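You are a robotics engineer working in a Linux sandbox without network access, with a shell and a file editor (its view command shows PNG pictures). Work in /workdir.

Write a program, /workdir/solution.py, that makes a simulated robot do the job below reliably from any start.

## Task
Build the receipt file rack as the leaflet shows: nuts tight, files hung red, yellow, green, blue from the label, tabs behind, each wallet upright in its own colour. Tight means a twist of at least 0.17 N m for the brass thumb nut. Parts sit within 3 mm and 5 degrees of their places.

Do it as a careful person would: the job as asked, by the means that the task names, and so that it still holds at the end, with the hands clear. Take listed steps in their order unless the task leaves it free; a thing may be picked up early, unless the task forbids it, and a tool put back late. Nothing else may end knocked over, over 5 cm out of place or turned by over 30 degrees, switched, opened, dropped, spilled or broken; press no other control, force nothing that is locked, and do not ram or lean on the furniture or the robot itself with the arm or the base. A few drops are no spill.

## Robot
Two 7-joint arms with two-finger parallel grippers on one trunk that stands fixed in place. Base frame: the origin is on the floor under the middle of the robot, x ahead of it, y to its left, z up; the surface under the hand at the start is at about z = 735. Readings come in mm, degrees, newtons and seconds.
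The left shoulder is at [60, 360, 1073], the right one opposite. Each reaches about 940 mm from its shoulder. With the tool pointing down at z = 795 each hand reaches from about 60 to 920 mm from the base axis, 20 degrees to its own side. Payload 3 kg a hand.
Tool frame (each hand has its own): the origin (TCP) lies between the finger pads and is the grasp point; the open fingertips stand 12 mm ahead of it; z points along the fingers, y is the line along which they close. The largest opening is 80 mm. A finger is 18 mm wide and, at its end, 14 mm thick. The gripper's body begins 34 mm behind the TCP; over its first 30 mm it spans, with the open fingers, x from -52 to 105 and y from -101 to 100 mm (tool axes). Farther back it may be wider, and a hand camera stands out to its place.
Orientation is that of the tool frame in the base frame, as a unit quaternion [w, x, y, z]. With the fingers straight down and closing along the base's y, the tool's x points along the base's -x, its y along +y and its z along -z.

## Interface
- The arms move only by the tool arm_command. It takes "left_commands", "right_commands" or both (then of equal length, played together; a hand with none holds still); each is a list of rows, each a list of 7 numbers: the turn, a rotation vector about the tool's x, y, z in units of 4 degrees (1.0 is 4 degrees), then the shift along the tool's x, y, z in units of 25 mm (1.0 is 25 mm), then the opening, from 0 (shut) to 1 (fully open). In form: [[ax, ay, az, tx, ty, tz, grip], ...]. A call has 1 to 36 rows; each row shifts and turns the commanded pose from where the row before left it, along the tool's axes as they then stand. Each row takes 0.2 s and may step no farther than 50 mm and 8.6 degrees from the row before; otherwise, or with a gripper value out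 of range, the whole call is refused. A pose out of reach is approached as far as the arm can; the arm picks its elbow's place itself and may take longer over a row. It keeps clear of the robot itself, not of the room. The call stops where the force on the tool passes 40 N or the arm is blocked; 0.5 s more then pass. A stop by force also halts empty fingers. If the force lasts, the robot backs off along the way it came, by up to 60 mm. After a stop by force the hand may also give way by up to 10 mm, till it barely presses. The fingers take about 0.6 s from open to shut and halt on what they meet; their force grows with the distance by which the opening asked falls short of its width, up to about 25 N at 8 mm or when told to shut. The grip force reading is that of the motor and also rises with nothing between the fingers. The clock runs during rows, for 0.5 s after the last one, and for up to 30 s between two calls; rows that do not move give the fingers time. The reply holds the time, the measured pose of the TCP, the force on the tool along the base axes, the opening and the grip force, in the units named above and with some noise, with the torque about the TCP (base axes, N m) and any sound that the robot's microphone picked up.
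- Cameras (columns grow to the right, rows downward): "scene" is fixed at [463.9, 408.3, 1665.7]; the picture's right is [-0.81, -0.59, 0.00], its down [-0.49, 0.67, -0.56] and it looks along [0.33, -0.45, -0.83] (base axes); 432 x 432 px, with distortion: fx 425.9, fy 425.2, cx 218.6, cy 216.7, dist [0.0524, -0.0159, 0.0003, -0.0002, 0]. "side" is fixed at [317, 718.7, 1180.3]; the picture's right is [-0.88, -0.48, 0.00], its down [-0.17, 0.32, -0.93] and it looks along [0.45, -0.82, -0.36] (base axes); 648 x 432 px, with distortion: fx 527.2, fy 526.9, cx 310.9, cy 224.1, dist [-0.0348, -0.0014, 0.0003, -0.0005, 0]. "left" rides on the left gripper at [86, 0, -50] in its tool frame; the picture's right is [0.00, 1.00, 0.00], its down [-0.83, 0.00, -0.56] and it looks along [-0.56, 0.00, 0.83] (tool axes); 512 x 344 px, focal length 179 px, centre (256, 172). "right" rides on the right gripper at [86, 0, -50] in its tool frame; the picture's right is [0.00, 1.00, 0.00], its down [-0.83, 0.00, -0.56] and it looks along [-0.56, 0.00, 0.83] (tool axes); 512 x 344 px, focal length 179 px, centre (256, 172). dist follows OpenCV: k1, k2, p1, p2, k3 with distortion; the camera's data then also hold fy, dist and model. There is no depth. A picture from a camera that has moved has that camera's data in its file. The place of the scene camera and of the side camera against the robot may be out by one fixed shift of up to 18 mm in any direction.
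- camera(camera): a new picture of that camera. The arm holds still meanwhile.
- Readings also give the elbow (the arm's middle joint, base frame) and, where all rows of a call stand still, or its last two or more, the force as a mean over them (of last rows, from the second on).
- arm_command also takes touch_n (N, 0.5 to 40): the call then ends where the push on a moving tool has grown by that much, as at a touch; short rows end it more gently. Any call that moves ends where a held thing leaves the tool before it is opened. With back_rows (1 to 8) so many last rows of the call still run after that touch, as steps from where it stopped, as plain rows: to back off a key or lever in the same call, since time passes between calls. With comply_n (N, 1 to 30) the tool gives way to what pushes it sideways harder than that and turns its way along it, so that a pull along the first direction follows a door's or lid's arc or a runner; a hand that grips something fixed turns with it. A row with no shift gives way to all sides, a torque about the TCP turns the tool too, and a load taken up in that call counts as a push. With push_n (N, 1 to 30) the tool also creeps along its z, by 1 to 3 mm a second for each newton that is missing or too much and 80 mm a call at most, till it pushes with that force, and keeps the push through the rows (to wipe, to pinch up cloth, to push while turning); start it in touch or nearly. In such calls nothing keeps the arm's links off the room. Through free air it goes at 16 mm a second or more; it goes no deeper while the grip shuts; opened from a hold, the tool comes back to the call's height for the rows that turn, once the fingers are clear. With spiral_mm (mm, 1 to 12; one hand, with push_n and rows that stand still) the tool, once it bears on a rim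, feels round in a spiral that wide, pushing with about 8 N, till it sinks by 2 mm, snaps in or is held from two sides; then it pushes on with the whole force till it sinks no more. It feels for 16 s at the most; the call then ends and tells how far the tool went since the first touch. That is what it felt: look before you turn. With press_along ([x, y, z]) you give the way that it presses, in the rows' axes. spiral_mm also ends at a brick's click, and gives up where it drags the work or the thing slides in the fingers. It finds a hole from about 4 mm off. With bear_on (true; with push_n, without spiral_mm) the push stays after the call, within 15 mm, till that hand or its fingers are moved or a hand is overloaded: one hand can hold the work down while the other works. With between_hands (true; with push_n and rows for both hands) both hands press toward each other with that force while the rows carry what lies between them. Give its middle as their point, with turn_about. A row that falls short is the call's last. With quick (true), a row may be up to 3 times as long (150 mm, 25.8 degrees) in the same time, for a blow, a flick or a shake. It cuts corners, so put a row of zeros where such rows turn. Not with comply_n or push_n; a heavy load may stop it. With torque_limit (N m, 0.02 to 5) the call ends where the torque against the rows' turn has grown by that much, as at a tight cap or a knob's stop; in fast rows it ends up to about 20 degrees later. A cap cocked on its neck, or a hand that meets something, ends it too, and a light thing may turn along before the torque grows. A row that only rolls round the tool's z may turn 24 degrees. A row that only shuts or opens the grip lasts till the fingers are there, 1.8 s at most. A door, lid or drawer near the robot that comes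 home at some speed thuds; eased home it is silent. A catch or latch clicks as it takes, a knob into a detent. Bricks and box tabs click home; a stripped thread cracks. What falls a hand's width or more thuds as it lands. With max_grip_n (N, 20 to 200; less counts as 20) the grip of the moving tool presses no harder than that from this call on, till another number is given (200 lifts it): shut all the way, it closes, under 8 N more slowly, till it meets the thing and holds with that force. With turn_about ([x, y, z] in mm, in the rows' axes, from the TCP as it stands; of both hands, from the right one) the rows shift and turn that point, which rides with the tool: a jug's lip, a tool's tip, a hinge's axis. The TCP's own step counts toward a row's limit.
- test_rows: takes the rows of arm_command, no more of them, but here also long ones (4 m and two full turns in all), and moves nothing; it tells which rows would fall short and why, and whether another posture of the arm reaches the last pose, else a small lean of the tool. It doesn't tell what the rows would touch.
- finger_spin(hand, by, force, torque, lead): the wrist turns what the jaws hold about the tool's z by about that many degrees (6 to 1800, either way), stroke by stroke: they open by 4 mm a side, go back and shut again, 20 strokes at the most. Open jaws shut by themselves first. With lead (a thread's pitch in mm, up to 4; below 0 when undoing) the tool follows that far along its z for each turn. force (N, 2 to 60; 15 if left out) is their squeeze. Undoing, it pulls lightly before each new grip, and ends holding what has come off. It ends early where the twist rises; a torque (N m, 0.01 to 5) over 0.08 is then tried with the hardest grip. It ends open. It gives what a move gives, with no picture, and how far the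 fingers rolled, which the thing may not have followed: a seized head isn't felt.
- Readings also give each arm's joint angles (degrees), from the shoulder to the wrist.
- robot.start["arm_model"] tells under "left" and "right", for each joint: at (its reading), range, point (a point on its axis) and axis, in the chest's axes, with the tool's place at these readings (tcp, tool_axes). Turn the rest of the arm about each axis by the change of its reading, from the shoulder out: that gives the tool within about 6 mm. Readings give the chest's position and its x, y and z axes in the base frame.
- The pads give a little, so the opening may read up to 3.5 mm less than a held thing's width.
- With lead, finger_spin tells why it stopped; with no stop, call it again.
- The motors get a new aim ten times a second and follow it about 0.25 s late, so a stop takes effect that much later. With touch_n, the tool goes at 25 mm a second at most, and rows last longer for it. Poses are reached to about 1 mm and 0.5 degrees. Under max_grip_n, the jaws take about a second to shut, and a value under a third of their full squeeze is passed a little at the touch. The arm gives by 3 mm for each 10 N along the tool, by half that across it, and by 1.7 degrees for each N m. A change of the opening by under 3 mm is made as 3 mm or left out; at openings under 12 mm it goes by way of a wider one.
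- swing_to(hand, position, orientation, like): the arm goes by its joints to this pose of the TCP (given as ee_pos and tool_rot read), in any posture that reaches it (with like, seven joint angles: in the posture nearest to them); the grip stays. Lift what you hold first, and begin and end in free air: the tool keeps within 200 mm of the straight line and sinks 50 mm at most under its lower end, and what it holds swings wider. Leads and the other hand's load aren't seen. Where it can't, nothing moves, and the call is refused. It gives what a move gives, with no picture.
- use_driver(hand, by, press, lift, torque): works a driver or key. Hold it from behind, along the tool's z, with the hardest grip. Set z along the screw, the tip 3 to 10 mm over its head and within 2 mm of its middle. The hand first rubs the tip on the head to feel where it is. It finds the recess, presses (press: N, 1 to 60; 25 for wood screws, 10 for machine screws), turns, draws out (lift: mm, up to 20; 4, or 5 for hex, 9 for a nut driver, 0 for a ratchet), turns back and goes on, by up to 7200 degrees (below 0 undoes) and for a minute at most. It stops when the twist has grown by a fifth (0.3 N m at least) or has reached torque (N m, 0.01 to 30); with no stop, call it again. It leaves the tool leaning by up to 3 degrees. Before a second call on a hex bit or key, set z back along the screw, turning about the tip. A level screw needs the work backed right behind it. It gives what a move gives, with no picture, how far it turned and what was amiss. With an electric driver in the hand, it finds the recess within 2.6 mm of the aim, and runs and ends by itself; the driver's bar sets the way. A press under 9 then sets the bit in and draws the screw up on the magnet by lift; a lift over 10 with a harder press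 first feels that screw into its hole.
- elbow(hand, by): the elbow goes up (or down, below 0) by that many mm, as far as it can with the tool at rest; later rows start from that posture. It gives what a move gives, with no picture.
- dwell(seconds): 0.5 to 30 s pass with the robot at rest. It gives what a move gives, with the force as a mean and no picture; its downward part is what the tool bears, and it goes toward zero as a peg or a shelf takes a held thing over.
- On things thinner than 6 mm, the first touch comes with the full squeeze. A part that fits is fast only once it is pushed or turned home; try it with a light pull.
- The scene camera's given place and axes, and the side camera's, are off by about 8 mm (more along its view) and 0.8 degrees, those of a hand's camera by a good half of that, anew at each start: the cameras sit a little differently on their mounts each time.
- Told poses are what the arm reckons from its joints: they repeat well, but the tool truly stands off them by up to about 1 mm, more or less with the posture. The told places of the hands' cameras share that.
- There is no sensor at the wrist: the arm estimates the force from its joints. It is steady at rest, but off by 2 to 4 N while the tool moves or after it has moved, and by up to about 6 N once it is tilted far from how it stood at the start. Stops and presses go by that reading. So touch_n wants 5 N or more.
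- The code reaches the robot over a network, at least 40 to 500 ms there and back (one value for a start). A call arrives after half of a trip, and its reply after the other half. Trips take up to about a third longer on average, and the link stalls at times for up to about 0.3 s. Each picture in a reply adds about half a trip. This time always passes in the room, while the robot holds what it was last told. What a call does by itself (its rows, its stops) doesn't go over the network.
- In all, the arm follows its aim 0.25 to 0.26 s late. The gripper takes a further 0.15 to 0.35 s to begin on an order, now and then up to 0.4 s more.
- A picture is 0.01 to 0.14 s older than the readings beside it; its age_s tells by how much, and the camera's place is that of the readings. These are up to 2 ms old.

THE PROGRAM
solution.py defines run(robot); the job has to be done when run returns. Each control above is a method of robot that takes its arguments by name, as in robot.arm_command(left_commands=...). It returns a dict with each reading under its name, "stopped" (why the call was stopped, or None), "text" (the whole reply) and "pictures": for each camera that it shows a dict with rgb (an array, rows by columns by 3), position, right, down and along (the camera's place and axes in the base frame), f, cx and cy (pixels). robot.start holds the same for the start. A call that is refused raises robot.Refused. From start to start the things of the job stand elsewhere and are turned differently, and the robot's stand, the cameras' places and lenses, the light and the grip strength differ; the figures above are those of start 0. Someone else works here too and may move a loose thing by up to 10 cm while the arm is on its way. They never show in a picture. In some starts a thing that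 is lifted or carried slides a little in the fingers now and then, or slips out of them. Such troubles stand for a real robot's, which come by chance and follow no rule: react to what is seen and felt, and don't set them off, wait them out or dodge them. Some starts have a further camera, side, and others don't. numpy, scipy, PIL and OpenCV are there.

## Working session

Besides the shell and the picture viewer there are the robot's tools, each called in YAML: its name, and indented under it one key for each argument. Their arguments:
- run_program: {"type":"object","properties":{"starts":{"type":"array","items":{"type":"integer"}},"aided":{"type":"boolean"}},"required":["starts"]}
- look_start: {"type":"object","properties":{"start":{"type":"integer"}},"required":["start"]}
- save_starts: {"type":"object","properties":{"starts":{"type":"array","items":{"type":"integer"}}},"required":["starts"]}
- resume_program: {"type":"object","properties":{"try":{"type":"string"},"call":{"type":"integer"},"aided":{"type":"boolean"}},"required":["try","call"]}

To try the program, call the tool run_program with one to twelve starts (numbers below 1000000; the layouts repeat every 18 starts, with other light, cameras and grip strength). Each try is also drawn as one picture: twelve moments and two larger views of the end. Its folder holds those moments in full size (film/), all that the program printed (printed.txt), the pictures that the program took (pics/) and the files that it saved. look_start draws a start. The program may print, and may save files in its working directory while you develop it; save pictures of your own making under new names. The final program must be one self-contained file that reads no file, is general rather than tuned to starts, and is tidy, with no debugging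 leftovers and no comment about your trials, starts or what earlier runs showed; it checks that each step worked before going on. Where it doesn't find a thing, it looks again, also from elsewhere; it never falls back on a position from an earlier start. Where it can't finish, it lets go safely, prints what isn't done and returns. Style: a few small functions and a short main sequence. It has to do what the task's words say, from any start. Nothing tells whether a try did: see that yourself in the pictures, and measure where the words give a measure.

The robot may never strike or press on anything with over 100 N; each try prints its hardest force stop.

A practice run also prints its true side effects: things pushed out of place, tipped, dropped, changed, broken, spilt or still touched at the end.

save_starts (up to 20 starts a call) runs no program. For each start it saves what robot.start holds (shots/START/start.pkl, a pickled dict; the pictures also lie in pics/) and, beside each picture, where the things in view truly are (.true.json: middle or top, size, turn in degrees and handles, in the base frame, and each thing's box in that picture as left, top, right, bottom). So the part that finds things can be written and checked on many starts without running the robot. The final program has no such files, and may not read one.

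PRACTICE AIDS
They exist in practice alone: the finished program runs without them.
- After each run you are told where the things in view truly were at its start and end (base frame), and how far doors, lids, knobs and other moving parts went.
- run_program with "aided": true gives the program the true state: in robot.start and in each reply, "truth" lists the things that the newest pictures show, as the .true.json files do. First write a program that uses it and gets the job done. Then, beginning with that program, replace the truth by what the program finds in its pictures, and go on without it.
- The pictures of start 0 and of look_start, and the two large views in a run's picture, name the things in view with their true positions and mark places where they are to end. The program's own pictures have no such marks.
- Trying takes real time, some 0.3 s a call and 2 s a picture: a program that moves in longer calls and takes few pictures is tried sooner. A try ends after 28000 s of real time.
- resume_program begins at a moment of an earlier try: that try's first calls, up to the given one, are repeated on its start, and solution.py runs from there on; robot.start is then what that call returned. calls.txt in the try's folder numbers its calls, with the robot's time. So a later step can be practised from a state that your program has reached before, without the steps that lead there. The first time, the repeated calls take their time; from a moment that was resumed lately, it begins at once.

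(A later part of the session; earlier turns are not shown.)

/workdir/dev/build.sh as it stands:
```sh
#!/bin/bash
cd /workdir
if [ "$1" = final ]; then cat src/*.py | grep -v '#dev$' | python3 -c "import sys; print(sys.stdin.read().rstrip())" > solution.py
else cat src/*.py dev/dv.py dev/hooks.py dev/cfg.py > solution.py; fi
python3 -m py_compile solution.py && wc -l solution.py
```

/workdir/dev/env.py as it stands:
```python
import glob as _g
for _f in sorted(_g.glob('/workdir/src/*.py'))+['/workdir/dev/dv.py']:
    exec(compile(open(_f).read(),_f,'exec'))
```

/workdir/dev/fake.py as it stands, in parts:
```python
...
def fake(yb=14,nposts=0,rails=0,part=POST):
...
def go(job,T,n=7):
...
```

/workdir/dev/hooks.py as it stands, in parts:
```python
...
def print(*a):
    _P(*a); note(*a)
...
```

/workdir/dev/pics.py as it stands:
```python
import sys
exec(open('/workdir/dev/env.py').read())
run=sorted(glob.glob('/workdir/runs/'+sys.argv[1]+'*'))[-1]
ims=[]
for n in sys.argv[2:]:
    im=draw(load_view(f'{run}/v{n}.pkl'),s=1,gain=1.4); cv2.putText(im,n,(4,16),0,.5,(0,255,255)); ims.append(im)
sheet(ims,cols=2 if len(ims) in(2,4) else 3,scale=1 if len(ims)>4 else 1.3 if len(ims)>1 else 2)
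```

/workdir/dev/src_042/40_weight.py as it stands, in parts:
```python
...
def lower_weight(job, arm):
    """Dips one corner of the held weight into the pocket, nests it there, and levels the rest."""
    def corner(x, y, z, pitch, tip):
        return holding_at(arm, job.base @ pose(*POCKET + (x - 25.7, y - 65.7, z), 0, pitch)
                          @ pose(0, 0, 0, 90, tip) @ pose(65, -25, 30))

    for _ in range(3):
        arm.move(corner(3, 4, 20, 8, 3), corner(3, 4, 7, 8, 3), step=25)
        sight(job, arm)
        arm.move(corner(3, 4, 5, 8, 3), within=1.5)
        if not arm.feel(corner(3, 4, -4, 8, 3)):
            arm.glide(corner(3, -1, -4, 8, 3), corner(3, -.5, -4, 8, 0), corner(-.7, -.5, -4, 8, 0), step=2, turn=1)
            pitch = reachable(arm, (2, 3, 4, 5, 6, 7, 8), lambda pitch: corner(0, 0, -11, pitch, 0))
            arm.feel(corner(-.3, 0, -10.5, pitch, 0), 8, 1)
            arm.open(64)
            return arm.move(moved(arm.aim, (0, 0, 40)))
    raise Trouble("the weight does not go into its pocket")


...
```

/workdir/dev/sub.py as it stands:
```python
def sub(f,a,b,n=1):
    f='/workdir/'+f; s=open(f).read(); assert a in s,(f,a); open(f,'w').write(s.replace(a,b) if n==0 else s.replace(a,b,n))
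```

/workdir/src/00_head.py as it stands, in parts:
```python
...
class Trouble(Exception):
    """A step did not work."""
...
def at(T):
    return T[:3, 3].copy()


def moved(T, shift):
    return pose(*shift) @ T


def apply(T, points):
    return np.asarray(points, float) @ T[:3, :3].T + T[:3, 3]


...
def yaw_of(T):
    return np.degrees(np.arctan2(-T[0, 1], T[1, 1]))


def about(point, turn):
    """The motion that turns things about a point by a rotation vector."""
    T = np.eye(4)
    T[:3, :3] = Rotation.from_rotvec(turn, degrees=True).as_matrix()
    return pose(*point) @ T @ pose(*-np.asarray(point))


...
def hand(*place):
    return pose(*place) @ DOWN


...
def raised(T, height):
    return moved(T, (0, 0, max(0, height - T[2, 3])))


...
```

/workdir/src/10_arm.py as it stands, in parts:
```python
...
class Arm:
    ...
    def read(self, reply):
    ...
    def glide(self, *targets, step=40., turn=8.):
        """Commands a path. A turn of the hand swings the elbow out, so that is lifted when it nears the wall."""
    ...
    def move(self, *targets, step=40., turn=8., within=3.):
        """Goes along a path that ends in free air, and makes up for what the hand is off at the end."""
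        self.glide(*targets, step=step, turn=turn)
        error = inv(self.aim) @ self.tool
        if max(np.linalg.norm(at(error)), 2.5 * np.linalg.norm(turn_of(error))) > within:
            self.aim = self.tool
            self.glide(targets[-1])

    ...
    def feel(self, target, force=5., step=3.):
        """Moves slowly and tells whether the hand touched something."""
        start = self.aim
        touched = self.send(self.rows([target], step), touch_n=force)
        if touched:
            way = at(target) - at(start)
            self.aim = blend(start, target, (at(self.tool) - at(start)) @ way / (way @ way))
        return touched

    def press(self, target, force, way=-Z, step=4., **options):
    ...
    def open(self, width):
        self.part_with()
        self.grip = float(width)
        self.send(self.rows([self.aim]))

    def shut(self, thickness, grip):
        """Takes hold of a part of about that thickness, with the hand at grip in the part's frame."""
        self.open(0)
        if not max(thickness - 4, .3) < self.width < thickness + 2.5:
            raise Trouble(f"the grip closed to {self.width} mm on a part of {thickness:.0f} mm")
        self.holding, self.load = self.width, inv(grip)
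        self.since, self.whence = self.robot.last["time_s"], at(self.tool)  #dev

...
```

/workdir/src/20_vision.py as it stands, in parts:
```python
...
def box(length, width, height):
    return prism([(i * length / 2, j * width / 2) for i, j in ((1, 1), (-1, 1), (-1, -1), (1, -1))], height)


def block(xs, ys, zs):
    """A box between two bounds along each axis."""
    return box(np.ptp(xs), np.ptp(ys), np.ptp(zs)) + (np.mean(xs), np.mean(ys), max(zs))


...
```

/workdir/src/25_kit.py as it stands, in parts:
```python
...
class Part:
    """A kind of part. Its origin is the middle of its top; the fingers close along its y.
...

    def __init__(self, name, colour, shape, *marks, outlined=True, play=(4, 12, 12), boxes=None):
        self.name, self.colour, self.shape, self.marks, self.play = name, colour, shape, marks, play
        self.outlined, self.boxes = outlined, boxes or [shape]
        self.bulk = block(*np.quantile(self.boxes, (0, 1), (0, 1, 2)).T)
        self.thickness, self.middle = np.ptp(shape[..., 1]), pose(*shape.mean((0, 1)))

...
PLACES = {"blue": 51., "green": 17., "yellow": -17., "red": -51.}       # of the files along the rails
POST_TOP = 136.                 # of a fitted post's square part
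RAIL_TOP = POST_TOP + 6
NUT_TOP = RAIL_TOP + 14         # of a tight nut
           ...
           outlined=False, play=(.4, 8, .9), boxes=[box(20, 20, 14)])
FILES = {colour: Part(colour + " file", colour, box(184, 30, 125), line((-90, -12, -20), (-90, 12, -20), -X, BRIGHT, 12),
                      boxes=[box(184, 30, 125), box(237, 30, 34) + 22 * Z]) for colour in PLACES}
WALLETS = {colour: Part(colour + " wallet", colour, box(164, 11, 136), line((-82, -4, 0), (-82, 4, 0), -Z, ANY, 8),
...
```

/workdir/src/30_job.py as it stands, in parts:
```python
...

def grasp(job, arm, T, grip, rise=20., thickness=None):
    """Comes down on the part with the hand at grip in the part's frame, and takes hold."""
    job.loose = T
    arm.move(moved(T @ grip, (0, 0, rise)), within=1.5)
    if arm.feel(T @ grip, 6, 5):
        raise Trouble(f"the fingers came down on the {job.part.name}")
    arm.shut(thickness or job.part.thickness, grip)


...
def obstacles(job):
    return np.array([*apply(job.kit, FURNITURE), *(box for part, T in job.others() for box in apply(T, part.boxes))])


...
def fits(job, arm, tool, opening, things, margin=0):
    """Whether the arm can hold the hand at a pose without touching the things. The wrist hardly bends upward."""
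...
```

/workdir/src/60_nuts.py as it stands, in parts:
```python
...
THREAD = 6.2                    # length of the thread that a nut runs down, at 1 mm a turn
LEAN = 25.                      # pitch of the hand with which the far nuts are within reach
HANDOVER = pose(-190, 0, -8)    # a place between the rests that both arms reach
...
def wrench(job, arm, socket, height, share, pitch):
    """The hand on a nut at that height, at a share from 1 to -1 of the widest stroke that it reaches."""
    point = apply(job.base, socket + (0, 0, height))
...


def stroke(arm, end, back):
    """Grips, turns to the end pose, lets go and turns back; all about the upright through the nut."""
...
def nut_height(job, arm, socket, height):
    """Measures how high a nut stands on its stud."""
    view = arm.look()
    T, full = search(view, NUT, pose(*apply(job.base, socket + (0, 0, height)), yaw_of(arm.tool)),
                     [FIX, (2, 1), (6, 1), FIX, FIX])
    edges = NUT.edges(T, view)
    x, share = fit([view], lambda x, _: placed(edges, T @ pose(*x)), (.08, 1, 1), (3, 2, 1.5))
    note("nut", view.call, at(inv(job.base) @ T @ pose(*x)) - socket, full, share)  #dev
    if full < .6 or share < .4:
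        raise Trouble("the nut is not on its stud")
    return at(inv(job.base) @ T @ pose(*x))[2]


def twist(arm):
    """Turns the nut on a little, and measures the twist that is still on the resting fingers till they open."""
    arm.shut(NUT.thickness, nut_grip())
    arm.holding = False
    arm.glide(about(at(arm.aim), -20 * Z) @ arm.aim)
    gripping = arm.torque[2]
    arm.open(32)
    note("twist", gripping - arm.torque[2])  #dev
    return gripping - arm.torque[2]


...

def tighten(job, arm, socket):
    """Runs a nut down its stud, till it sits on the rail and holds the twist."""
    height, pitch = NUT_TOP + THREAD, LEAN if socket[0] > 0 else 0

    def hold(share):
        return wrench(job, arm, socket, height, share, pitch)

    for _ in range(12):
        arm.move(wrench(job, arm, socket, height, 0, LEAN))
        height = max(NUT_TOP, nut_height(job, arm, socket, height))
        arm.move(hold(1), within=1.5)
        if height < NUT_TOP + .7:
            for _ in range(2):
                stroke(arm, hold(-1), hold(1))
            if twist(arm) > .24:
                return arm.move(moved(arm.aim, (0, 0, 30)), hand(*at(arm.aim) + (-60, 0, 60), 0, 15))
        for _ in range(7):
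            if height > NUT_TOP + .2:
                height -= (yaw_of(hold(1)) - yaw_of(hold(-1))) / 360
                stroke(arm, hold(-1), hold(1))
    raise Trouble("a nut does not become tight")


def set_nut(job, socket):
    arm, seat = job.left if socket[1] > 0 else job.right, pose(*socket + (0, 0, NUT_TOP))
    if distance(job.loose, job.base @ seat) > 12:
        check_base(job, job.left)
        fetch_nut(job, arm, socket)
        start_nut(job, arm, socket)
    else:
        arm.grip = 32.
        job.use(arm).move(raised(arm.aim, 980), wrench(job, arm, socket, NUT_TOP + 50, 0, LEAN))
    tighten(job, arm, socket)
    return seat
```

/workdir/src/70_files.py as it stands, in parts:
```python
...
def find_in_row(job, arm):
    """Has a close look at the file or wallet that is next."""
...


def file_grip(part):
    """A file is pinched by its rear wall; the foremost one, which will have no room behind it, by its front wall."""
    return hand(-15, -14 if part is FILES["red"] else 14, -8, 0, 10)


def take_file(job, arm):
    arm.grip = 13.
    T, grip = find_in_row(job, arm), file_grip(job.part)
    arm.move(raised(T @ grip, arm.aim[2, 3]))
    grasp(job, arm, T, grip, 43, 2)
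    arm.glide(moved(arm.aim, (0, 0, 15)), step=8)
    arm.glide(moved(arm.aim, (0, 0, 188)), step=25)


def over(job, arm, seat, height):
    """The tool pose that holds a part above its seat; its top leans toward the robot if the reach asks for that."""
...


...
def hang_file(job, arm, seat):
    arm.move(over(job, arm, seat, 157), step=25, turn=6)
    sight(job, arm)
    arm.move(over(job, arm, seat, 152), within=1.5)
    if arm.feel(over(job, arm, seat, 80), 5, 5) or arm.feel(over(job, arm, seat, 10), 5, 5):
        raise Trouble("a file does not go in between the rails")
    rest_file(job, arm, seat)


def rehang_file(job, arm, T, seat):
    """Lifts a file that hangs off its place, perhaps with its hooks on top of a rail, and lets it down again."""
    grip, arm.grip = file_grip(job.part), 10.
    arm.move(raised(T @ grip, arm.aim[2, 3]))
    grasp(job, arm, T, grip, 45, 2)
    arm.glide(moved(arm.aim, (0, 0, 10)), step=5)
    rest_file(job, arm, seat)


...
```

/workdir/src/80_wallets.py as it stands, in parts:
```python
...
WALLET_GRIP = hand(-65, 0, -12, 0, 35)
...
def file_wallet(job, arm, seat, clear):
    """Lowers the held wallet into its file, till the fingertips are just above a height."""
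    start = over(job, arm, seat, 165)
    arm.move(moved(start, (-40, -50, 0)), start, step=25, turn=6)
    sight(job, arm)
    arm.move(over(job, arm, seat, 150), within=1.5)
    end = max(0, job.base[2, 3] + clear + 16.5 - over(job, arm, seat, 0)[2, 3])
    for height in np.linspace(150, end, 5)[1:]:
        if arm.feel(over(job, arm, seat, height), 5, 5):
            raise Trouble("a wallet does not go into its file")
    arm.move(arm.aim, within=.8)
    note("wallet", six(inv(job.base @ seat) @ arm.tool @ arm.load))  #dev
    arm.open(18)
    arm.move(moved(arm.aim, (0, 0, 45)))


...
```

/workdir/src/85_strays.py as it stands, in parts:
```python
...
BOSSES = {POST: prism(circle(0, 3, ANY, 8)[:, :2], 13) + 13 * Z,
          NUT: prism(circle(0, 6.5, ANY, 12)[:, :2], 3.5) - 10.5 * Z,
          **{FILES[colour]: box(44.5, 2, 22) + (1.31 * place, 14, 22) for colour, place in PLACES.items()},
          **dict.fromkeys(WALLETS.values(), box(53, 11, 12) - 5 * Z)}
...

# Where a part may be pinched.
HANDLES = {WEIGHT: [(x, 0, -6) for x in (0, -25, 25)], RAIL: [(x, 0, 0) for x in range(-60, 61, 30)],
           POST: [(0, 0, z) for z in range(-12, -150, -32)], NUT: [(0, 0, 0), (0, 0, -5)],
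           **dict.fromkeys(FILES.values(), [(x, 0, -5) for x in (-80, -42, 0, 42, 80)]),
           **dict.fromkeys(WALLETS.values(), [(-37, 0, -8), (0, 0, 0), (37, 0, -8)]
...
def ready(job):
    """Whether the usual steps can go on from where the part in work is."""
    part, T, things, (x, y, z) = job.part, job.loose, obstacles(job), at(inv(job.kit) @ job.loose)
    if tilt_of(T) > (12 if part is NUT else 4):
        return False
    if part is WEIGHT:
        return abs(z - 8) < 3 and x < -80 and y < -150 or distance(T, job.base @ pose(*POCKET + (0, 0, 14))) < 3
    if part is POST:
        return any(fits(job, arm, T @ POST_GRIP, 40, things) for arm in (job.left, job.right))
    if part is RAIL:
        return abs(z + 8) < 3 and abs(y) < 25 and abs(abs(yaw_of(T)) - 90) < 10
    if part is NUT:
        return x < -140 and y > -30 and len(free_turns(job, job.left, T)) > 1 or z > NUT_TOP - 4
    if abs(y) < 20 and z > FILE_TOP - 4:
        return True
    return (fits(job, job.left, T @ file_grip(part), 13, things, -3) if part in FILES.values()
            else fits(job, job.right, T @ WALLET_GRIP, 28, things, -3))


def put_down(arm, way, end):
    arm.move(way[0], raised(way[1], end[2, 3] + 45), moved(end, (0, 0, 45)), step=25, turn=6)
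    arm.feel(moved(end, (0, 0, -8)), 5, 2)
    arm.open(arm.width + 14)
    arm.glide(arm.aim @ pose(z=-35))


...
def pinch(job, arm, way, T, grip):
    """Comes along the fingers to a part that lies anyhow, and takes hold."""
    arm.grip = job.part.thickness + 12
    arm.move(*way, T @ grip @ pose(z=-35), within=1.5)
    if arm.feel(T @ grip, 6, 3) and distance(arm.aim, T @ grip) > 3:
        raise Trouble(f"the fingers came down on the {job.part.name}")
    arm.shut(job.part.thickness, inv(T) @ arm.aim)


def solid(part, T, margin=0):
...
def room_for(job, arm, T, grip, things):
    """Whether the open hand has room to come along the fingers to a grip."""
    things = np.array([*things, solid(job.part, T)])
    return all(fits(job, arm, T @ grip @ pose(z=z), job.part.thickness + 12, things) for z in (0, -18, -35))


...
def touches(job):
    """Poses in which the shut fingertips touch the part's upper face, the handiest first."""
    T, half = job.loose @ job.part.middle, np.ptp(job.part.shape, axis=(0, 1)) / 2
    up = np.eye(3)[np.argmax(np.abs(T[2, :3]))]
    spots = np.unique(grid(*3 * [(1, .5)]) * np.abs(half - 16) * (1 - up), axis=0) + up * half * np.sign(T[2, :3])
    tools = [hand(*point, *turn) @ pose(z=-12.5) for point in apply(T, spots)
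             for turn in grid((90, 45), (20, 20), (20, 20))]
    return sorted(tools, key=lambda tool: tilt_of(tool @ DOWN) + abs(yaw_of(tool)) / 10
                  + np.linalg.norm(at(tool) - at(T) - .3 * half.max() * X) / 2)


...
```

```bash
cd /workdir; cp -r src /tmp/src_bak_0840; cat > /tmp/e2.py <<'EOF'
exec(open('/workdir/dev/sub.py').read())
s=open('src/60_nuts.py').read()
a=s.index('def tighten(job'); b=s.index('def set_nut(job')
s=s[:a]+'''def tighten(job, arm, socket):
    """Runs a nut down its stud and turns on, with the full grip, till it holds the twist.

    Much of the twist goes out of the fingers as they come to rest. So a nut is also tight when
    they have slid round it, against a lesser reading, in three rounds.
    """
    def hold(share, pitch=LEAN if socket[0] > 0 else 0):
        return wrench(job, arm, socket, height, share, pitch)

    height, resisted = NUT_TOP + THREAD, 0
    for _ in range(12):
        arm.move(hold(0, LEAN))
        height = max(NUT_TOP, nut_height(job, arm, socket, height))
        arm.move(hold(1), within=1.5)
        gain = (yaw_of(hold(1)) - yaw_of(hold(-1))) / 360
        strokes = int((height - NUT_TOP + .5) / gain) + 1
        for _ in range(min(strokes, 8)):
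            height = max(NUT_TOP, height - gain)
            stroke(arm, hold(-1), hold(1))
        if strokes <= 8:
            held = max(twist(arm) for _ in range(5))
            resisted += held > .07
            if held > TIGHT + .04 or resisted == 3:
                return arm.move(moved(arm.aim, (0, 0, 30)), hand(*at(arm.aim) + (-60, 0, 60), 0, 15))
    raise Trouble("a nut does not become tight")


'''+s[b:]
open('src/60_nuts.py','w').write(s)
sub('src/60_nuts.py','arm.glide(about(at(arm.aim), -20 * Z) @ arm.aim)\n    gripping','arm.glide(about(at(arm.aim), -12 * Z) @ arm.aim)\n    gripping')
sub('src/60_nuts.py','LEAN = 25. ','TIGHT = .17                     # twist of a tight nut, in N m\nLEAN = 25. ')
# false touches
sub('src/10_arm.py','''(at(self.tool) - at(start)) @ way / (way @ way))
        return touched
''','''(at(self.tool) - at(start)) @ way / (way @ way + 1e-9))
        return touched

    def meets(self, target, force=5., step=3.):
        """Like feel, but a touch has to be borne out by a second one, as the force is noisy while the arm moves."""
        return self.feel(target, force, step) and self.feel(target, force, step)
''')
sub('src/30_job.py','def grasp(job, arm, T, grip, rise=20., thickness=None):','def grasp(job, arm, T, grip, rise=20.):')
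sub('src/30_job.py','if arm.feel(T @ grip, 6, 5):','if arm.meets(T @ grip, 5, 5):')
sub('src/30_job.py','arm.shut(thickness or job.part.thickness, grip)','arm.shut(job.part.thickness, grip)')
sub('src/40_weight.py','if not arm.feel(corner(3, 4, -4, 8, 3)):','if not arm.meets(corner(3, 4, -4, 8, 3)):')
sub('src/70_files.py','if arm.feel(over(job, arm, seat, 80), 5, 5) or arm.feel(over(job, arm, seat, 10), 5, 5):','if arm.meets(over(job, arm, seat, 80), 5, 5) or arm.meets(over(job, arm, seat, 10), 5, 5):')
sub('src/80_wallets.py','if arm.feel(over(job, arm, seat, height), 5, 5):','if arm.meets(over(job, arm, seat, height), 5, 5):')
sub('src/85_strays.py','if arm.feel(T @ grip, 6, 3) and distance','if arm.meets(T @ grip) and distance')
sub('src/85_strays.py','arm.feel(moved(end, (0, 0, -8)), 5, 2)','arm.meets(moved(end, (0, 0, -8)), 5, 2)')
sub('src/70_files.py','if full < .6 or share < .4:','if full < .6 or share < .25:')
# files are pinched by one wall
sub('src/25_kit.py','outlined=True, play=(4, 12, 12), boxes=None):','outlined=True, play=(4, 12, 12), boxes=None, thickness=None):')
sub('src/25_kit.py','self.thickness, self.middle = np.ptp(shape[..., 1]),','self.thickness, self.middle = thickness or np.ptp(shape[..., 1]),')
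sub('src/25_kit.py','box(237, 30, 34) + 22 * Z]) for colour','box(237, 30, 34) + 22 * Z], thickness=2) for colour')
sub('src/70_files.py','''def file_grip(part):
    """A file is pinched by its rear wall; the foremost one, which will have no room behind it, by its front wall."""
    return hand(-15, -14 if part is FILES["red"] else 14, -8, 0, 10)
''','''def file_grips(part):
    """A file is pinched by its rear or its front wall; the foremost one will have no room behind it."""
    return [hand(-15, y, -8, 0, 10) for y in (14, -14) if y < 0 or part is not FILES["red"]]


def free_grips(job, T):
    """The grips on a standing file for which its neighbours leave room, the roomier first."""
    things = obstacles(job)
    return [grip for margin in (2, -2) for grip in file_grips(job.part)
            if fits(job, job.left, T @ grip, 13, things, margin)]
''')
sub('src/70_files.py','''    T, grip = find_in_row(job, arm), file_grip(job.part)
    arm.move(raised(T @ grip, arm.aim[2, 3]))
    grasp(job, arm, T, grip, 43, 2)
''','''    T = job.loose = find_in_row(job, arm)
    grips = free_grips(job, T)
    if not grips:
        raise Trouble(f"the {job.part.name} stands where the fingers have no room")
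    arm.move(raised(T @ grips[0], arm.aim[2, 3]))
    grasp(job, arm, T, grips[0], 43)
''')
sub('src/70_files.py','grip, arm.grip = file_grip(job.part), 10.','grip, arm.grip = file_grips(job.part)[0], 10.')
sub('src/70_files.py','grasp(job, arm, T, grip, 45, 2)','grasp(job, arm, T, grip, 45)')
sub('src/85_strays.py','''    return (fits(job, job.left, T @ file_grip(part), 13, things, -3) if part in FILES.values()
            else fits(job, job.right, T @ WALLET_GRIP, 28, things, -3))
''','''    return free_grips(job, T) if part in FILES.values() else fits(job, job.right, T @ WALLET_GRIP, 28, things, -3)
''')
sub('src/85_strays.py','[(x, 0, -5) for x in (-80, -42, 0, 42, 80)]','[(x, y, -8) for x in (0, -30, 30, -60, 60) for y in (-14, 14)]')
sub('src/85_strays.py','''    """Whether the open hand has room to come along the fingers to a grip."""
    things = np.array([*things, solid(job.part, T)])
''','''    """Whether the open hand has room to come along the fingers to a grip."""
    own = apply(T, [*FILE_WALLS, BOSSES[job.part]]) if job.part in FILES.values() else [solid(job.part, T)]
    things = np.array([*things, *own])
''')
sub('src/85_strays.py','''# Where a part may be pinched.
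''','''# Where a part may be pinched. A file is taken by one wall, since it cannot bear a grip across both.
FILE_WALLS = [*(block((-118, 118), (y - 1, y + 1), (-125, 0)) for y in (-14, 14)),
              *(block((x - 1, x + 1), (-15, 15), (-125, 0)) for x in (-91, 91))]
''')
sub('src/85_strays.py','''    """Poses in which the shut fingertips touch the part's upper face, the handiest first."""
''','''    """Poses in which the shut fingertips touch the part's upper face, the handiest first. A standing file has none."""
    if job.part in FILES.values() and abs(job.loose[2, 1]) < .7:
        return []
''')
EOF
python3 /tmp/e2.py; cat dev/fake.py | head -60; cat runs/062_start102/log.txt | sed -n '/LOST green/,+30p' | cut -c1-220
```

```text
exec(open('/workdir/dev/env.py').read())
import time,warnings; warnings.simplefilter('ignore')
class FR:
    Refused=RuntimeError; last={'time_s':0}
    start=pickle.load(open('/workdir/shots/0/start.pkl','rb'))
def _send(self,rows,**o):
    self.tool=self.aim; return False
Arm.send=_send; Arm.follows=lambda s,*t:True; Arm.swing=lambda s,T:setattr(s,"aim",T); Job.elbow_room=lambda j,a:999
def _shut(self,t,g): self.holding,self.load,self.width=t,inv(g),t
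Arm.shut=_shut
ROW=('green','red','blue','yellow')
def fake(yb=14,nposts=0,rails=0,part=POST):
    job=Job(FR()); job.kit=pose(800,yb,766); job.base=pose(772,yb,766)
    if part in FLATS or part is NUT: nposts,rails=4,2
    if part is RAIL: nposts=4
    job.stock=[*((POST, job.kit @ pose(x, -182, 130)) for x in (-80, -25, 30, 85)[nposts+(part is POST):]),*((RAIL, job.kit @ pose(x, 0, -8, 90)) for x in (-190, -143)[rails+(part is RAIL):])]
    job.stock+=[(FILES[c],job.kit@pose(-5,207+66*i,103)) for i,c in enumerate(ROW)]
    job.stock+=[(WALLETS[c],job.kit@pose(10,-245-52*i,114)) for i,c in enumerate(ROW)]
    job.fitted=[(WEIGHT,pose(30,0,14,90))]*(part is not WEIGHT)+[(POST,pose(*s+(0,0,136))) for s in (FAR_LEFT,NEAR_LEFT,NEAR_RIGHT,FAR_RIGHT)[:nposts]]+[(RAIL,pose(0,y,142)) for y in (-106,106)[:rails]]
    job.part=part; job.origin=job.kit
    if part in FLATS:
        for p in FLATS:
            job.origin=issue(job,p)
            if p is part: break
            job.fitted.append((p,hung(PLACES[p.colour]) if p in FILES.values() else pose(PLACES[p.colour],0,WALLET_TOP,90)))
    for a in (job.left,job.right): a.aim=a.tool=hand(480,a.side*350,1040)
    return job
def mid(job,x,y,level,*turn): return resting(job.part,pose(x,job.kit[1,3]+y,level),*turn)
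def go(job,T,n=7):
    if not isinstance(T,np.ndarray): T=mid(job,*T)
    job.loose=T; t0=time.time(); print('--',job.part.name,(six(T@job.part.middle)-np.r_[0,job.kit[1,3],0,0,0,0]).round(),len(job.fitted),'yb',job.kit[1,3])
    for _ in range(n):
        for a in (job.left,job.right): a.aim=a.tool=hand(480,a.side*350,1040)
        job.loose=min(variants(job.part,job.loose,TURNS[job.part]),key=lambda T:angle(T,job.origin))
        if ready(job): print('   ready',round(time.time()-t0,1)); return
        try:
            if job.part is POST and on_bench(job): erect_post(job,job.right); print('   erect'); job.loose=moved(job.loose,(0,0,8))
            elif transfer(job):
                job.loose=moved(job.loose,(0,0,8))
                if job.part is NUT:
                    t=tilt_of(job.loose); job.loose=resting(NUT,job.kit@HANDOVER@pose(z=-14),0,0 if t<60 else 90 if t<150 else 180)
            else:
                slide(job); m=middle_of(job)
                if m[0]<660 and tilt_of(job.loose)>60 and job.part is not NUT: job.loose=moved(job.loose,(0,0,744-apply(job.loose,job.part.bulk)[...,2].min()))
        except Trouble as e: print('   X',e,round(time.time()-t0,1)); return
    print('   X loops')
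def note(*a):
    if a[0]=='transfer': print('   T',a[1],a[2].round(),a[3].round(),a[4].round(),round(a[5]))
    if a[0]=='slide': print('   S',a[1],a[2].round(),a[3].round())
[873] LOST green file [793.38 172.31 981.76  -0.01   0.1   -0.11] 0.0 after 2.3 [ -0.4   0.1 112.8]
[873]   l 8  at [778.4  186.3  973.71] err [  0.08  -0.23 -90.38] [-0.1 -0.1  0.2] f [-2.3 -2.3 -1.9] t [ 0.07 -0.3   0.2 ] w 0.0 row 5 (left hand): the held thing left the tool; the command
[873] the green file: the green file slipped out of the fingers
[873]   where send:169 <- _logged:1857 <- glide:182 <- take_file:1246 <- set_file:1313 <- attempt:1760
[873] REPORT left [778. 186. 974.   0.  10.  -0.] False
[873] REPORT right [ 480. -350. 1040.   -0.   -0.    0.] False
[874] TRUTH []
[877] swing left [0.   0.   0.01] 0.32 [0.7, -20.0, 0.7, 144.8, 0.1, 55.0, 1.3]
[887] match green file [881, 884, 887] [752.47 188.65 804.74   1.91   0.01  -1.5 ] 0.77 0.59 0.57
[887] flips [-1203.66  -397.59  -320.52  -666.18]
[887] hunted green file [752.41 190.28 867.22   1.91   0.01  -1.5 ] 1.5
[889] swing left [-0.3   0.2   0.41] 0.41 [0.6, -20.0, 0.8, 144.8, 0.0, 55.2, 1.2]
[890] test 7 every row is in reach
[890] slide left [790.4  191.05 879.74   0.    -0.     0.  ] [-15.   0.   0.]
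[892]   l 20 touch_n=5 at [791.   191.2  903.31] err [ 0.64  0.2  35.61] [-0.2 -0.1 -0.1] f [-1.2 -2.  -0.2] t [ 0.1  -0.13 -0.11] w 0.0 row 4 (left hand): TOUCH; the commanded pose now lies on the
[893]   l 4 push_n=7 at [791.4  191.1  900.91] err [ 1.04  0.03 -2.4 ] [-0.  -0.2 -0.1] f [-4.8 -1.9  5.9] t [ 0.14 -0.18 -0.03] w 0.0 
[894]   l 7 push_n=7 at [777.7  190.9  900.81] err [ 2.34 -0.17 -0.1 ] [-0.3 -0.3  0.4] f [-1.4 -2.4  6.7] t [ 0.21 -0.17 -0.21] w 0.0 
[905] match green file [899, 902, 905] [738.91 188.25 802.56   2.13   0.14  -0.22] 0.84 0.76 0.57
[905] flips [-1461.88  -481.72  -504.89  -225.95]
[905] hunted green file [738.75 188.48 865.06   2.13   0.14  -0.22] 0.26
[907] swing left [ 0.6  -0.4   0.41] 0.34 [1.6, -19.9, -0.2, 144.7, 0.2, 55.1, 1.1]
[908] test 8 every row is in reach
[908] transfer left [658.82 185.49 859.87   2.13   0.14  -0.22] [587.43 310.22 864.   -69.99  -0.     0.  ] [-80.   0.  -5.] 1034.87
[911]   l 12 touch_n=6 at [659.2  185.8  859.91] err [0.37 0.29 0.  ] [-0.3  0.2  0.2] f [ 0.1 -2.9 -2.1] t [ 0.38 -0.09  0.03] w 41.9 
[912]    TEXT heard: crack
[912] the green file: the grip closed to 22.6 mm on a part of 30 mm
[912]   where shut:234 <- pinch:1582 <- transfer:1611 <- recover:1713 <- attempt:1759
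[912] REPORT left [659. 186. 860.   2.  -0.  -0.] False
[912] REPORT right [ 480. -350. 1040.   -0.   -0.    0.] False
[913] TRUTH []
[916] swing left [-0.4  -0.2  -0.79] 0.16 [1.1, -19.9, 0.3, 144.8, 0.1, 55.2, 1.2]
```

```bash
cd /workdir; sed -i 's/for margin in (2, -2) for grip/for margin in (0, -3) for grip/' src/70_files.py; cat > /tmp/t1.py <<'EOF'
exec(open('/workdir/dev/fake.py').read())
for c,y in (('blue',339),('green',207),('yellow',405),('red',273)):
    job=fake(part=FILES[c]); print(c,[at(g)[1] for g in free_grips(job,job.origin)])
for c,cases in (('green',[(752,226,744,2),(752,226,744,12),(700,207,744,60),(640,200,744,180),(640,200,744,120)]),('blue',[(752,362,744,2),(752,316,744,2),(770,339,744,14),(690,339,744,-10)]),('red',[(640,250,744,170),(640,250,744,90,0,90),(640,250,744,-90,0,90),(650,250,744,0,0,90),(660,250,744,0,90)])):
    for case in cases:
        job=fake(part=FILES[c]); go(job,case)
EOF
time python3 /tmp/t1.py
```

```text
blue [np.float64(14.0), np.float64(-14.0)]
green [np.float64(14.0)]
yellow [np.float64(14.0), np.float64(-14.0), np.float64(14.0), np.float64(-14.0)]
red [np.float64(-14.0), np.float64(-14.0)]
-- green file [752. 226. 806.   2.  -0.   0.] 8 yb 14.0
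   X the green file lies where the hands cannot get at it 0.4
-- green file [752. 226. 806.  12.  -0.   0.] 8 yb 14.0
   X the green file lies where the hands cannot get at it 0.3
-- green file [700. 207. 806.  60.  -0.   0.] 8 yb 14.0
   ready 0.0
-- green file [640. 200. 806. 180.  -0.   0.] 8 yb 14.0
   T left [640. 200. 861.  -0.  -0.   0.] [ 602.  289.  861. -110.   -0.    0.] [ 0. 14. -8.] 911
   ready 0.1
-- green file [640. 200. 806. 120.  -0.   0.] 8 yb 14.0
   T left [628. 207. 861. -60.  -0.   0.] [ 602.  289.  861. -110.   -0.    0.] [ 0. 14. -8.] 1061
   ready 0.1
-- blue file [752. 362. 806.   2.  -0.   0.] 7 yb 14.0
   ready 0.0
-- blue file [752. 316. 806.   2.  -0.   0.] 7 yb 14.0
   ready 0.0
-- blue file [770. 339. 806.  14.  -0.   0.] 7 yb 14.0
   ready 0.0
-- blue file [690. 339. 806. -10.  -0.   0.] 7 yb 14.0
   ready 0.0
-- red file [640. 250. 806. 170.  -0.   0.] 10 yb 14.0
   T left [642. 278. 861. -10.  -0.   0.] [ 628.  279.  861. -110.   -0.    0.] [  0. -14.  -8.] 883
   ready 0.1
-- red file [640. 250. 759.  90.  -0.  90.] 10 yb 14.0
   S left [663. 264. 786.   0.  -0.   0.] [-61. -16.   0.]
   S left [602. 248. 786.   0.  -0.   0.] [ 0. 15.  0.]
   S left [602. 263. 786.   0.  -0.   0.] [ 0. 15.  0.]
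   S left [602. 278. 786.   0.  -0.   0.] [ -0. -15.   0.]
   S left [602. 263. 786.   0.  -0.   0.] [ 0. 15.  0.]
   S left [602. 278. 786.   0.  -0.   0.] [ -0. -15.   0.]
   S left [602. 263. 786.   0.  -0.   0.] [ 0. 15.  0.]
   X loops
-- red file [640. 250. 759. -90.  -0.  90.] 10 yb 14.0
   S left [663. 264. 786.   0.  -0.   0.] [-61. -16.   0.]
   T left [525. 248. 773. -75.  -0.  90.] [602. 289. 861.  70. -15.   0.] [ 0. 14. -8.] 873
   ready 0.8
-- red file [650. 250. 759.   0.  -0.  90.] 10 yb 14.0
   S left [688. 264. 786.   0.  -0.   0.] [-63.   0.   0.]
   S left [625. 264. 786.   0.  -0.   0.] [-7. 13.  0.]
   S left [618. 277. 786.   0.  -0.   0.] [ -0. -15.   0.]
   S left [618. 262. 786.   0.  -0.   0.] [ 0. 15.  0.]
   S left [618. 277. 786.   0.  -0.   0.] [ -0. -15.   0.]
   S left [618. 262. 786.   0.  -0.   0.] [ 0. 15.  0.]
   S left [618. 277. 786.   0.  -0.   0.] [ -0. -15.   0.]
   X loops
-- red file [660. 250. 862.   0.  90.   0.] 10 yb 14.0
   X the red file lies where the hands cannot get at it 0.2
real	0m10.341s
user	0m10.414s
sys	0m0.068s
```

```bash
cd /workdir; for f in runs/0[3-6]*/log.txt; do if ! grep -q INJECT $f; then grep -H "LOST" $f | sed 's/runs.//; s/.log.txt//' | cut -c1-170; fi; done | tail -60
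```

```text
037_start25:[352] LOST nut [670.59 171.11 960.63 -13.16  -0.24   0.07] 0.0 after 4.0 [ 40.59 -93.59 200.5 ]
037_start27:[865] LOST red wallet [ 810.44 -282.14 1041.32    0.29    0.02    0.15] 0.0 after 3.3 [ 64.8    0.33 162.03]
042_start48:[114] LOST weight [ 611.85 -326.09  805.3   -88.94   -0.32   -0.04] 39.8 after 1.6 [ 0.4  0.2 31.3]
042_start51:[150] LOST post [853.8  116.61 942.93  -0.36   0.02  -0.03] 4.2 after 4.2 [162.5  -1.   41.3]
042_start54:[208] LOST post [ 889.78 -267.97  943.01    0.08    0.02   -0.14] 0.0 after 3.1 [ 0.2  0.8 47.8]
042_start58:[841] LOST red wallet [ 810.36 -333.18  993.26   -0.07    0.02    0.14] 0.0 after 3.5 [ -0.6  -0.3 113.1]
043_start58:[842] LOST red wallet [ 811.3  -334.29  999.04   -0.62   -0.09   -0.05] 0.0 after 3.4 [  0.4   0.  118.8]
049_start63:[430] LOST nut [607.61 -93.56 809.34   0.22  -0.04  -0.05] 0.0 after 2.7 [  -0.8 -108.    52.2]
062_start102:[601] LOST nut [609.26 -41.83 786.97   0.2    0.07  -0.16] 0.0 after 1.6 [-1.1 -6.8 29.5]
062_start102:[644] LOST nut [ 608.25 -140.62  930.67   -0.11   -0.04    0.02] 0.0 after 3.5 [   1.1 -105.9  172.7]
062_start102:[714] LOST nut [610.36 -34.72 787.27  -0.22   0.07   0.05] 0.0 after 1.2 [ 0.4 -0.4 27.8]
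062_start102:[873] LOST green file [793.38 172.31 981.76  -0.01   0.1   -0.11] 0.0 after 2.3 [ -0.4   0.1 112.8]
062_start103:[289] LOST nut [610.7   68.1  790.59  -0.11  -0.04   0.02] 0.0 after 2.7 [ -8.6 -97.3  32.8]
062_start105:[134] LOST post [688.09  98.37 967.39   0.22   0.24  -0.06] 0.0 after 5.1 [-30.6 266.9  72.3]
062_start105:[270] LOST post [710.1   31.06 968.79  -0.17  -0.09   0.28] 0.0 after 4.6 [-63.4 198.6  72.8]
062_start105:[366] LOST post [653.74 -58.49 968.59  -1.86  -0.23   0.11] 0.0 after 4.5 [ 40.8 171.1  71.4]
062_start105:[398] LOST post [ 611.83 -333.22  796.29   27.19   89.61   62.98] 0.0 after 7.4 [ -99.9 -164.8   24.2]
062_start107:[683] LOST blue file [ 795.06  301.63 1060.85    0.11   -0.24   -0.01] 0.0 after 3.2 [ -0.2   0.2 193.1]
062_start110:[417] LOST nut [609.39  52.5  786.81   0.22  -0.29  -0.05] 0.0 after 2.4 [ -19.8 -110.5   29.2]
062_start110:[448] LOST nut [ 605.81  -85.83  779.39 -179.8    67.96  179.88] 0.0 after 7.5 [  10.9 -199.9   27. ]
062_start110:[527] LOST nut [608.9   18.3  789.91   0.11  -0.04  -0.02] 0.0 after 3.7 [-18.2 119.9  31. ]
062_start110:[941] LOST green file [794.49 121.67 968.17  -0.11  -0.13   0.01] 0.0 after 2.5 [-0.3  0.1 98.2]
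```

```bash
cd /workdir; sed -i 's/for x in (0, -30, 30, -60, 60) for y in (-14, 14)/for x in (0, -30, 30, -55, 55, -75, 75) for y in (-14, 14)/; s/(-15, 15), (-125, 0)) for x in (-91, 91)/(-15, 15), (-125, -20)) for x in (-91, 91)/' src/85_strays.py; cat > /tmp/t1.py <<'EOF'
exec(open('/workdir/dev/fake.py').read())
for c,cases in (('green',[(752,226,744,2),(752,226,744,12),(775,230,744,0),(795,230,744,0),(815,230,744,0),(795,190,744,0),(795,175,744,0),(760,175,744,5),(720,175,744,-15)]),('blue',[(795,362,744,0),(795,316,744,2)])):
    for case in cases:
        job=fake(part=FILES[c]); go(job,case)
EOF
time python3 /tmp/t1.py; python3 dev/pics.py 062_start102 881 884 887
```

```text
-- green file [752. 226. 806.   2.  -0.   0.] 8 yb 14.0
   X the green file lies where the hands cannot get at it 0.5
-- green file [752. 226. 806.  12.  -0.   0.] 8 yb 14.0
   T left [675. 238. 865.  12.  15.   0.] [602. 360. 865. -70.  15.   0.] [-76.  14.  -4.] 1040
   ready 0.1
-- green file [775. 230. 806.   0.  -0.   0.] 8 yb 14.0
   ready 0.0
-- green file [795. 230. 806.   0.  -0.   0.] 8 yb 14.0
   ready 0.0
-- green file [815. 230. 806.   0.  -0.   0.] 8 yb 14.0
   X the green file lies where the hands cannot get at it 1.9
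-- green file [795. 190. 806.   0.  -0.   0.] 8 yb 14.0
   X the green file lies where the hands cannot get at it 0.5
-- green file [795. 175. 806.   0.  -0.   0.] 8 yb 14.0
   X the green file lies where the hands cannot get at it 0.5
-- green file [760. 175. 806.   5.  -0.   0.] 8 yb 14.0
   X the green file lies where the hands cannot get at it 0.5
-- green file [720. 175. 806. -15.  -0.   0.] 8 yb 14.0
   T left [663. 190. 861. -15.  -0.   0.] [583. 331. 861. -70.  -0.   0.] [-55. -14.  -8.] 1086
   ready 0.1
-- blue file [795. 362. 806.   0.  -0.   0.] 7 yb 14.0
   ready 0.0
-- blue file [795. 316. 806.   2.  -0.   0.] 7 yb 14.0
   ready 0.0
real	0m4.258s
user	0m4.430s
sys	0m0.028s
```

View /workdir/v/a.png

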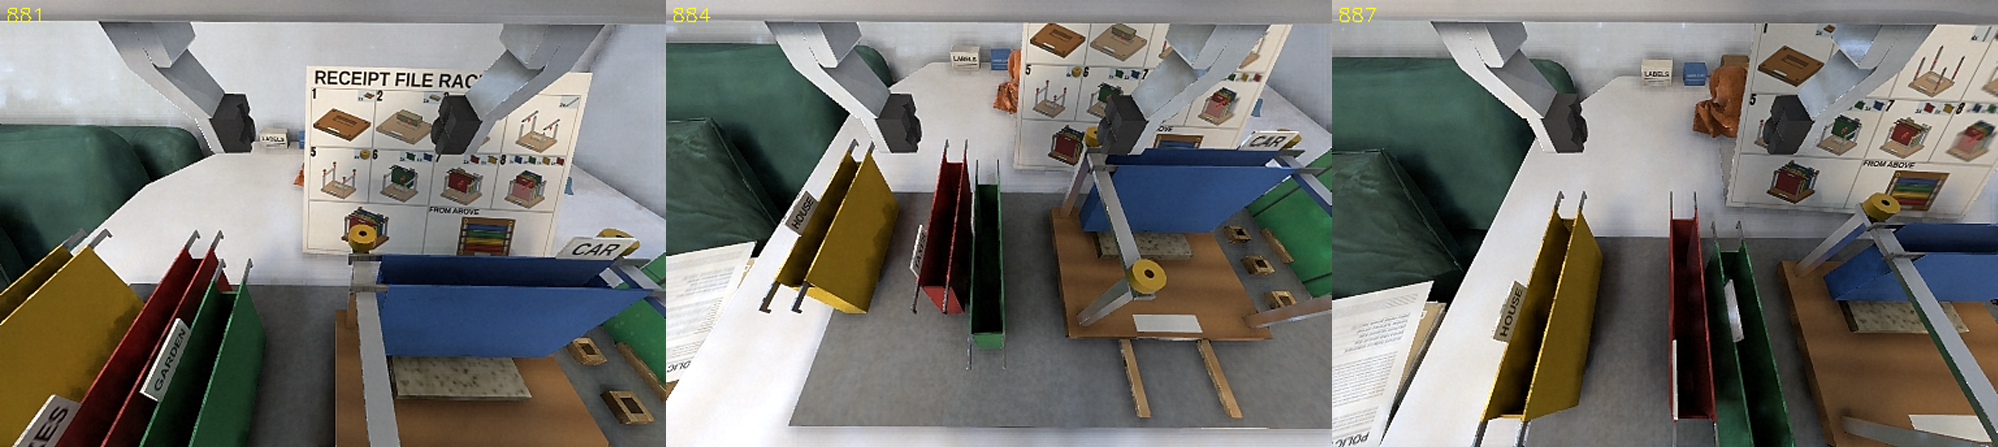

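```bash
cd /workdir; cat > /tmp/e3.py <<'EOF'
exec(open('/workdir/dev/sub.py').read())
sub('src/70_files.py','''    """A file is pinched by its rear or its front wall; the foremost one will have no room behind it."""
    return [hand(-15, y, -8, 0, 10) for y in (14, -14) if y < 0 or part is not FILES["red"]]
''','''    """A file is pinched by its rear wall, its front wall or its tab. The foremost one will have no room behind it."""
    rear, front, tab = (-15, 14, -8), (-15, -14, -8), (.65 * PLACES[part.colour], 14, 13)
    return [hand(*spot, 0, 10) for spot in ((front,) if part is FILES["red"] else (rear, front, tab))]
''')
sub('src/70_files.py','(.65 * PLACES[part.colour], 14, 13)','(TABS[part.colour], 14, 13)')
sub('src/25_kit.py','POST_TOP = 136. ','TABS = {"blue": 56., "green": 12., "yellow": -12., "red": -56.}          # a spot on each tab, along its file\nPOST_TOP = 136. ')
sub('src/85_strays.py','''**dict.fromkeys(FILES.values(), [(x, y, -8) for x in (0, -30, 30, -55, 55, -75, 75) for y in (-14, 14)]),''',
'''**{part: [(TABS[colour], 14, 13), *((x, y, -8) for x in (0, -30, 30, -60, 60) for y in (-14, 14))]
              for colour, part in FILES.items()},''')
EOF
python3 /tmp/e3.py; time python3 /tmp/t1.py; grep -n "checkpoint 15" runs/062_start102/log.txt runs/062_start103/log.txt
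```

```text
-- green file [752. 226. 806.   2.  -0.   0.] 8 yb 14.0
   X the green file lies where the hands cannot get at it 0.4
-- green file [752. 226. 806.  12.  -0.   0.] 8 yb 14.0
   X the green file lies where the hands cannot get at it 0.4
-- green file [775. 230. 806.   0.  -0.   0.] 8 yb 14.0
   ready 0.0
-- green file [795. 230. 806.   0.  -0.   0.] 8 yb 14.0
   ready 0.0
-- green file [815. 230. 806.   0.  -0.   0.] 8 yb 14.0
   X the green file lies where the hands cannot get at it 1.2
-- green file [795. 190. 806.   0.  -0.   0.] 8 yb 14.0
   X the green file lies where the hands cannot get at it 0.4
-- green file [795. 175. 806.   0.  -0.   0.] 8 yb 14.0
   X the green file lies where the hands cannot get at it 0.4
-- green file [760. 175. 806.   5.  -0.   0.] 8 yb 14.0
   ready 0.0
-- green file [720. 175. 806. -15.  -0.   0.] 8 yb 14.0
   ready 0.0
-- blue file [795. 362. 806.   0.  -0.   0.] 7 yb 14.0
   ready 0.0
-- blue file [795. 316. 806.   2.  -0.   0.] 7 yb 14.0
   ready 0.0
runs/062_start102/log.txt:264:[860] == checkpoint 15 call 860 t 1528.3
runs/062_start103/log.txt:200:[721] == checkpoint 15 call 721 t 1460.0
real	0m2.992s
user	0m3.149s
sys	0m0.036s
```

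```bash
cd /workdir; cat > /tmp/e4.py <<'EOF'
exec(open('/workdir/dev/sub.py').read())
sub('src/25_kit.py','''TABS = {"blue": 56., "green": 12., "yellow": -12., "red": -56.}          # a spot on each tab, along its file\n''','')
sub('src/25_kit.py','''FILES = {colour: Part(''','''TABS = {colour: box(44.5, 2, 22) + (1.31 * place, 14, 22) for colour, place in PLACES.items()}
FILES = {colour: Part(''')
sub('src/25_kit.py','box(237, 30, 34) + 22 * Z], thickness','box(237, 30, 12), TABS[colour]], thickness')
sub('src/70_files.py','''    rear, front, tab = (-15, 14, -8), (-15, -14, -8), (TABS[part.colour], 14, 13)
''','''    rear, front, tab = (-15, 14, -8), (-15, -14, -8), on_tab(part.colour)
''')
sub('src/70_files.py','''def file_grips(part):''','''def on_tab(colour):
    """The spot on a file's tab that is nearest to its middle."""
    return min(TABS[colour][0, 0, 0] - 11, TABS[colour][0, 1, 0] + 11, key=abs), 14, 13


def file_grips(part):''')
sub('src/85_strays.py','[(TABS[colour], 14, 13), *(','[on_tab(colour), *(')
sub('src/85_strays.py','**{FILES[colour]: box(44.5, 2, 22) + (1.31 * place, 14, 22) for colour, place in PLACES.items()},','**{FILES[colour]: tab for colour, tab in TABS.items()},')
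EOF
python3 /tmp/e4.py; time python3 /tmp/t1.py
```

```text
-- green file [752. 226. 806.   2.  -0.   0.] 8 yb 14.0
   ready 0.0
-- green file [752. 226. 806.  12.  -0.   0.] 8 yb 14.0
   ready 0.0
-- green file [775. 230. 806.   0.  -0.   0.] 8 yb 14.0
   ready 0.0
-- green file [795. 230. 806.   0.  -0.   0.] 8 yb 14.0
   ready 0.0
-- green file [815. 230. 806.   0.  -0.   0.] 8 yb 14.0
   ready 0.0
-- green file [795. 190. 806.   0.  -0.   0.] 8 yb 14.0
   ready 0.0
-- green file [795. 175. 806.   0.  -0.   0.] 8 yb 14.0
   ready 0.0
-- green file [760. 175. 806.   5.  -0.   0.] 8 yb 14.0
   ready 0.0
-- green file [720. 175. 806. -15.  -0.   0.] 8 yb 14.0
   ready 0.0
-- blue file [795. 362. 806.   0.  -0.   0.] 7 yb 14.0
   ready 0.0
-- blue file [795. 316. 806.   2.  -0.   0.] 7 yb 14.0
   ready 0.0
real	0m0.294s
user	0m0.453s
sys	0m0.040s
```

```bash
cd /workdir; cat > dev/cfg.py <<'EOF'
RESUME='062_start102/ck_15'; FIRST=16
EOF
dev/build.sh dev
```

```text
1943 solution.py
```

resume_program:
  try: "062_start102"
  call: 860

```text
start 102: the program ran to its end; ended at 1878 s after 245 calls; force stops 0; side effects: none; picture: runs/067_start102/film.png
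truly, at the start (base frame, mm): granite weight middle [640.0, -326.0, 759.0], turned -90.0 degrees; square post middle [720.0, -218.0, 826.0], turned -90.0 degrees; square post middle [775.0, -218.0, 826.0], turned -90.0 degrees; square post middle [830.0, -218.0, 826.0], turned -90.0 degrees; square post middle [885.0, -218.0, 826.0], turned -90.0 degrees; file rail middle [610.0, -36.0, 755.0], turned -90.0 degrees; file rail middle [657.0, -36.0, 755.0], turned -90.0 degrees; red receipt file middle [795.0, 237.0, 817.0], turned 0.0 degrees; red paper wallet middle [810.0, -333.0, 812.0], turned 0.0 degrees; yellow receipt file middle [795.0, 369.0, 817.0], turned 0.0 degrees; yellow paper wallet middle [810.0, -437.0, 812.0], turned 0.0 degrees; green receipt file middle [795.0, 171.0, 817.0], turned 0.0 degrees; green paper wallet middle [810.0, -281.0, 812.0], turned 0.0 degrees; blue receipt file middle [795.0, 303.0, 817.0], turned 0.0 degrees; blue paper wallet middle [810.0, -385.0, 812.0], turned 0.0 degrees; brass thumb nut middle [630.0, 329.0, 751.0], turned -90.0 degrees
truly, at the end (base frame, mm): granite weight middle [802.0, -38.0, 765.0], turned 90.0 degrees; square post middle [855.0, 69.0, 832.0], turned -93.0 degrees; square post middle [691.0, 69.0, 832.0], turned -93.0 degrees; square post middle [690.0, -143.0, 832.0], turned -93.0 degrees; square post middle [854.0, -144.0, 832.0], turned -93.0 degrees; file rail middle [770.0, -143.0, 905.0], turned -179.0 degrees; file rail middle [772.0, 69.0, 905.0], turned 1.0 degrees; red receipt file middle [720.0, -37.0, 863.0], turned -91.0 degrees; red paper wallet middle [721.0, -36.0, 862.0], turned 89.0 degrees; yellow receipt file middle [755.0, -37.0, 863.0], turned -90.0 degrees; yellow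 paper wallet middle [755.0, -37.0, 862.0], turned 90.0 degrees; green receipt file middle [789.0, -37.0, 863.0], turned -90.0 degrees; green paper wallet middle [790.0, -37.0, 862.0], turned 90.0 degrees; blue receipt file middle [823.0, -37.0, 863.0], turned -90.0 degrees; blue paper wallet middle [822.0, -35.0, 862.0], turned 90.0 degrees; brass thumb nut middle [855.0, 69.0, 915.0], turned -109.0 degrees
the green file: the green file slipped out of the fingers
```

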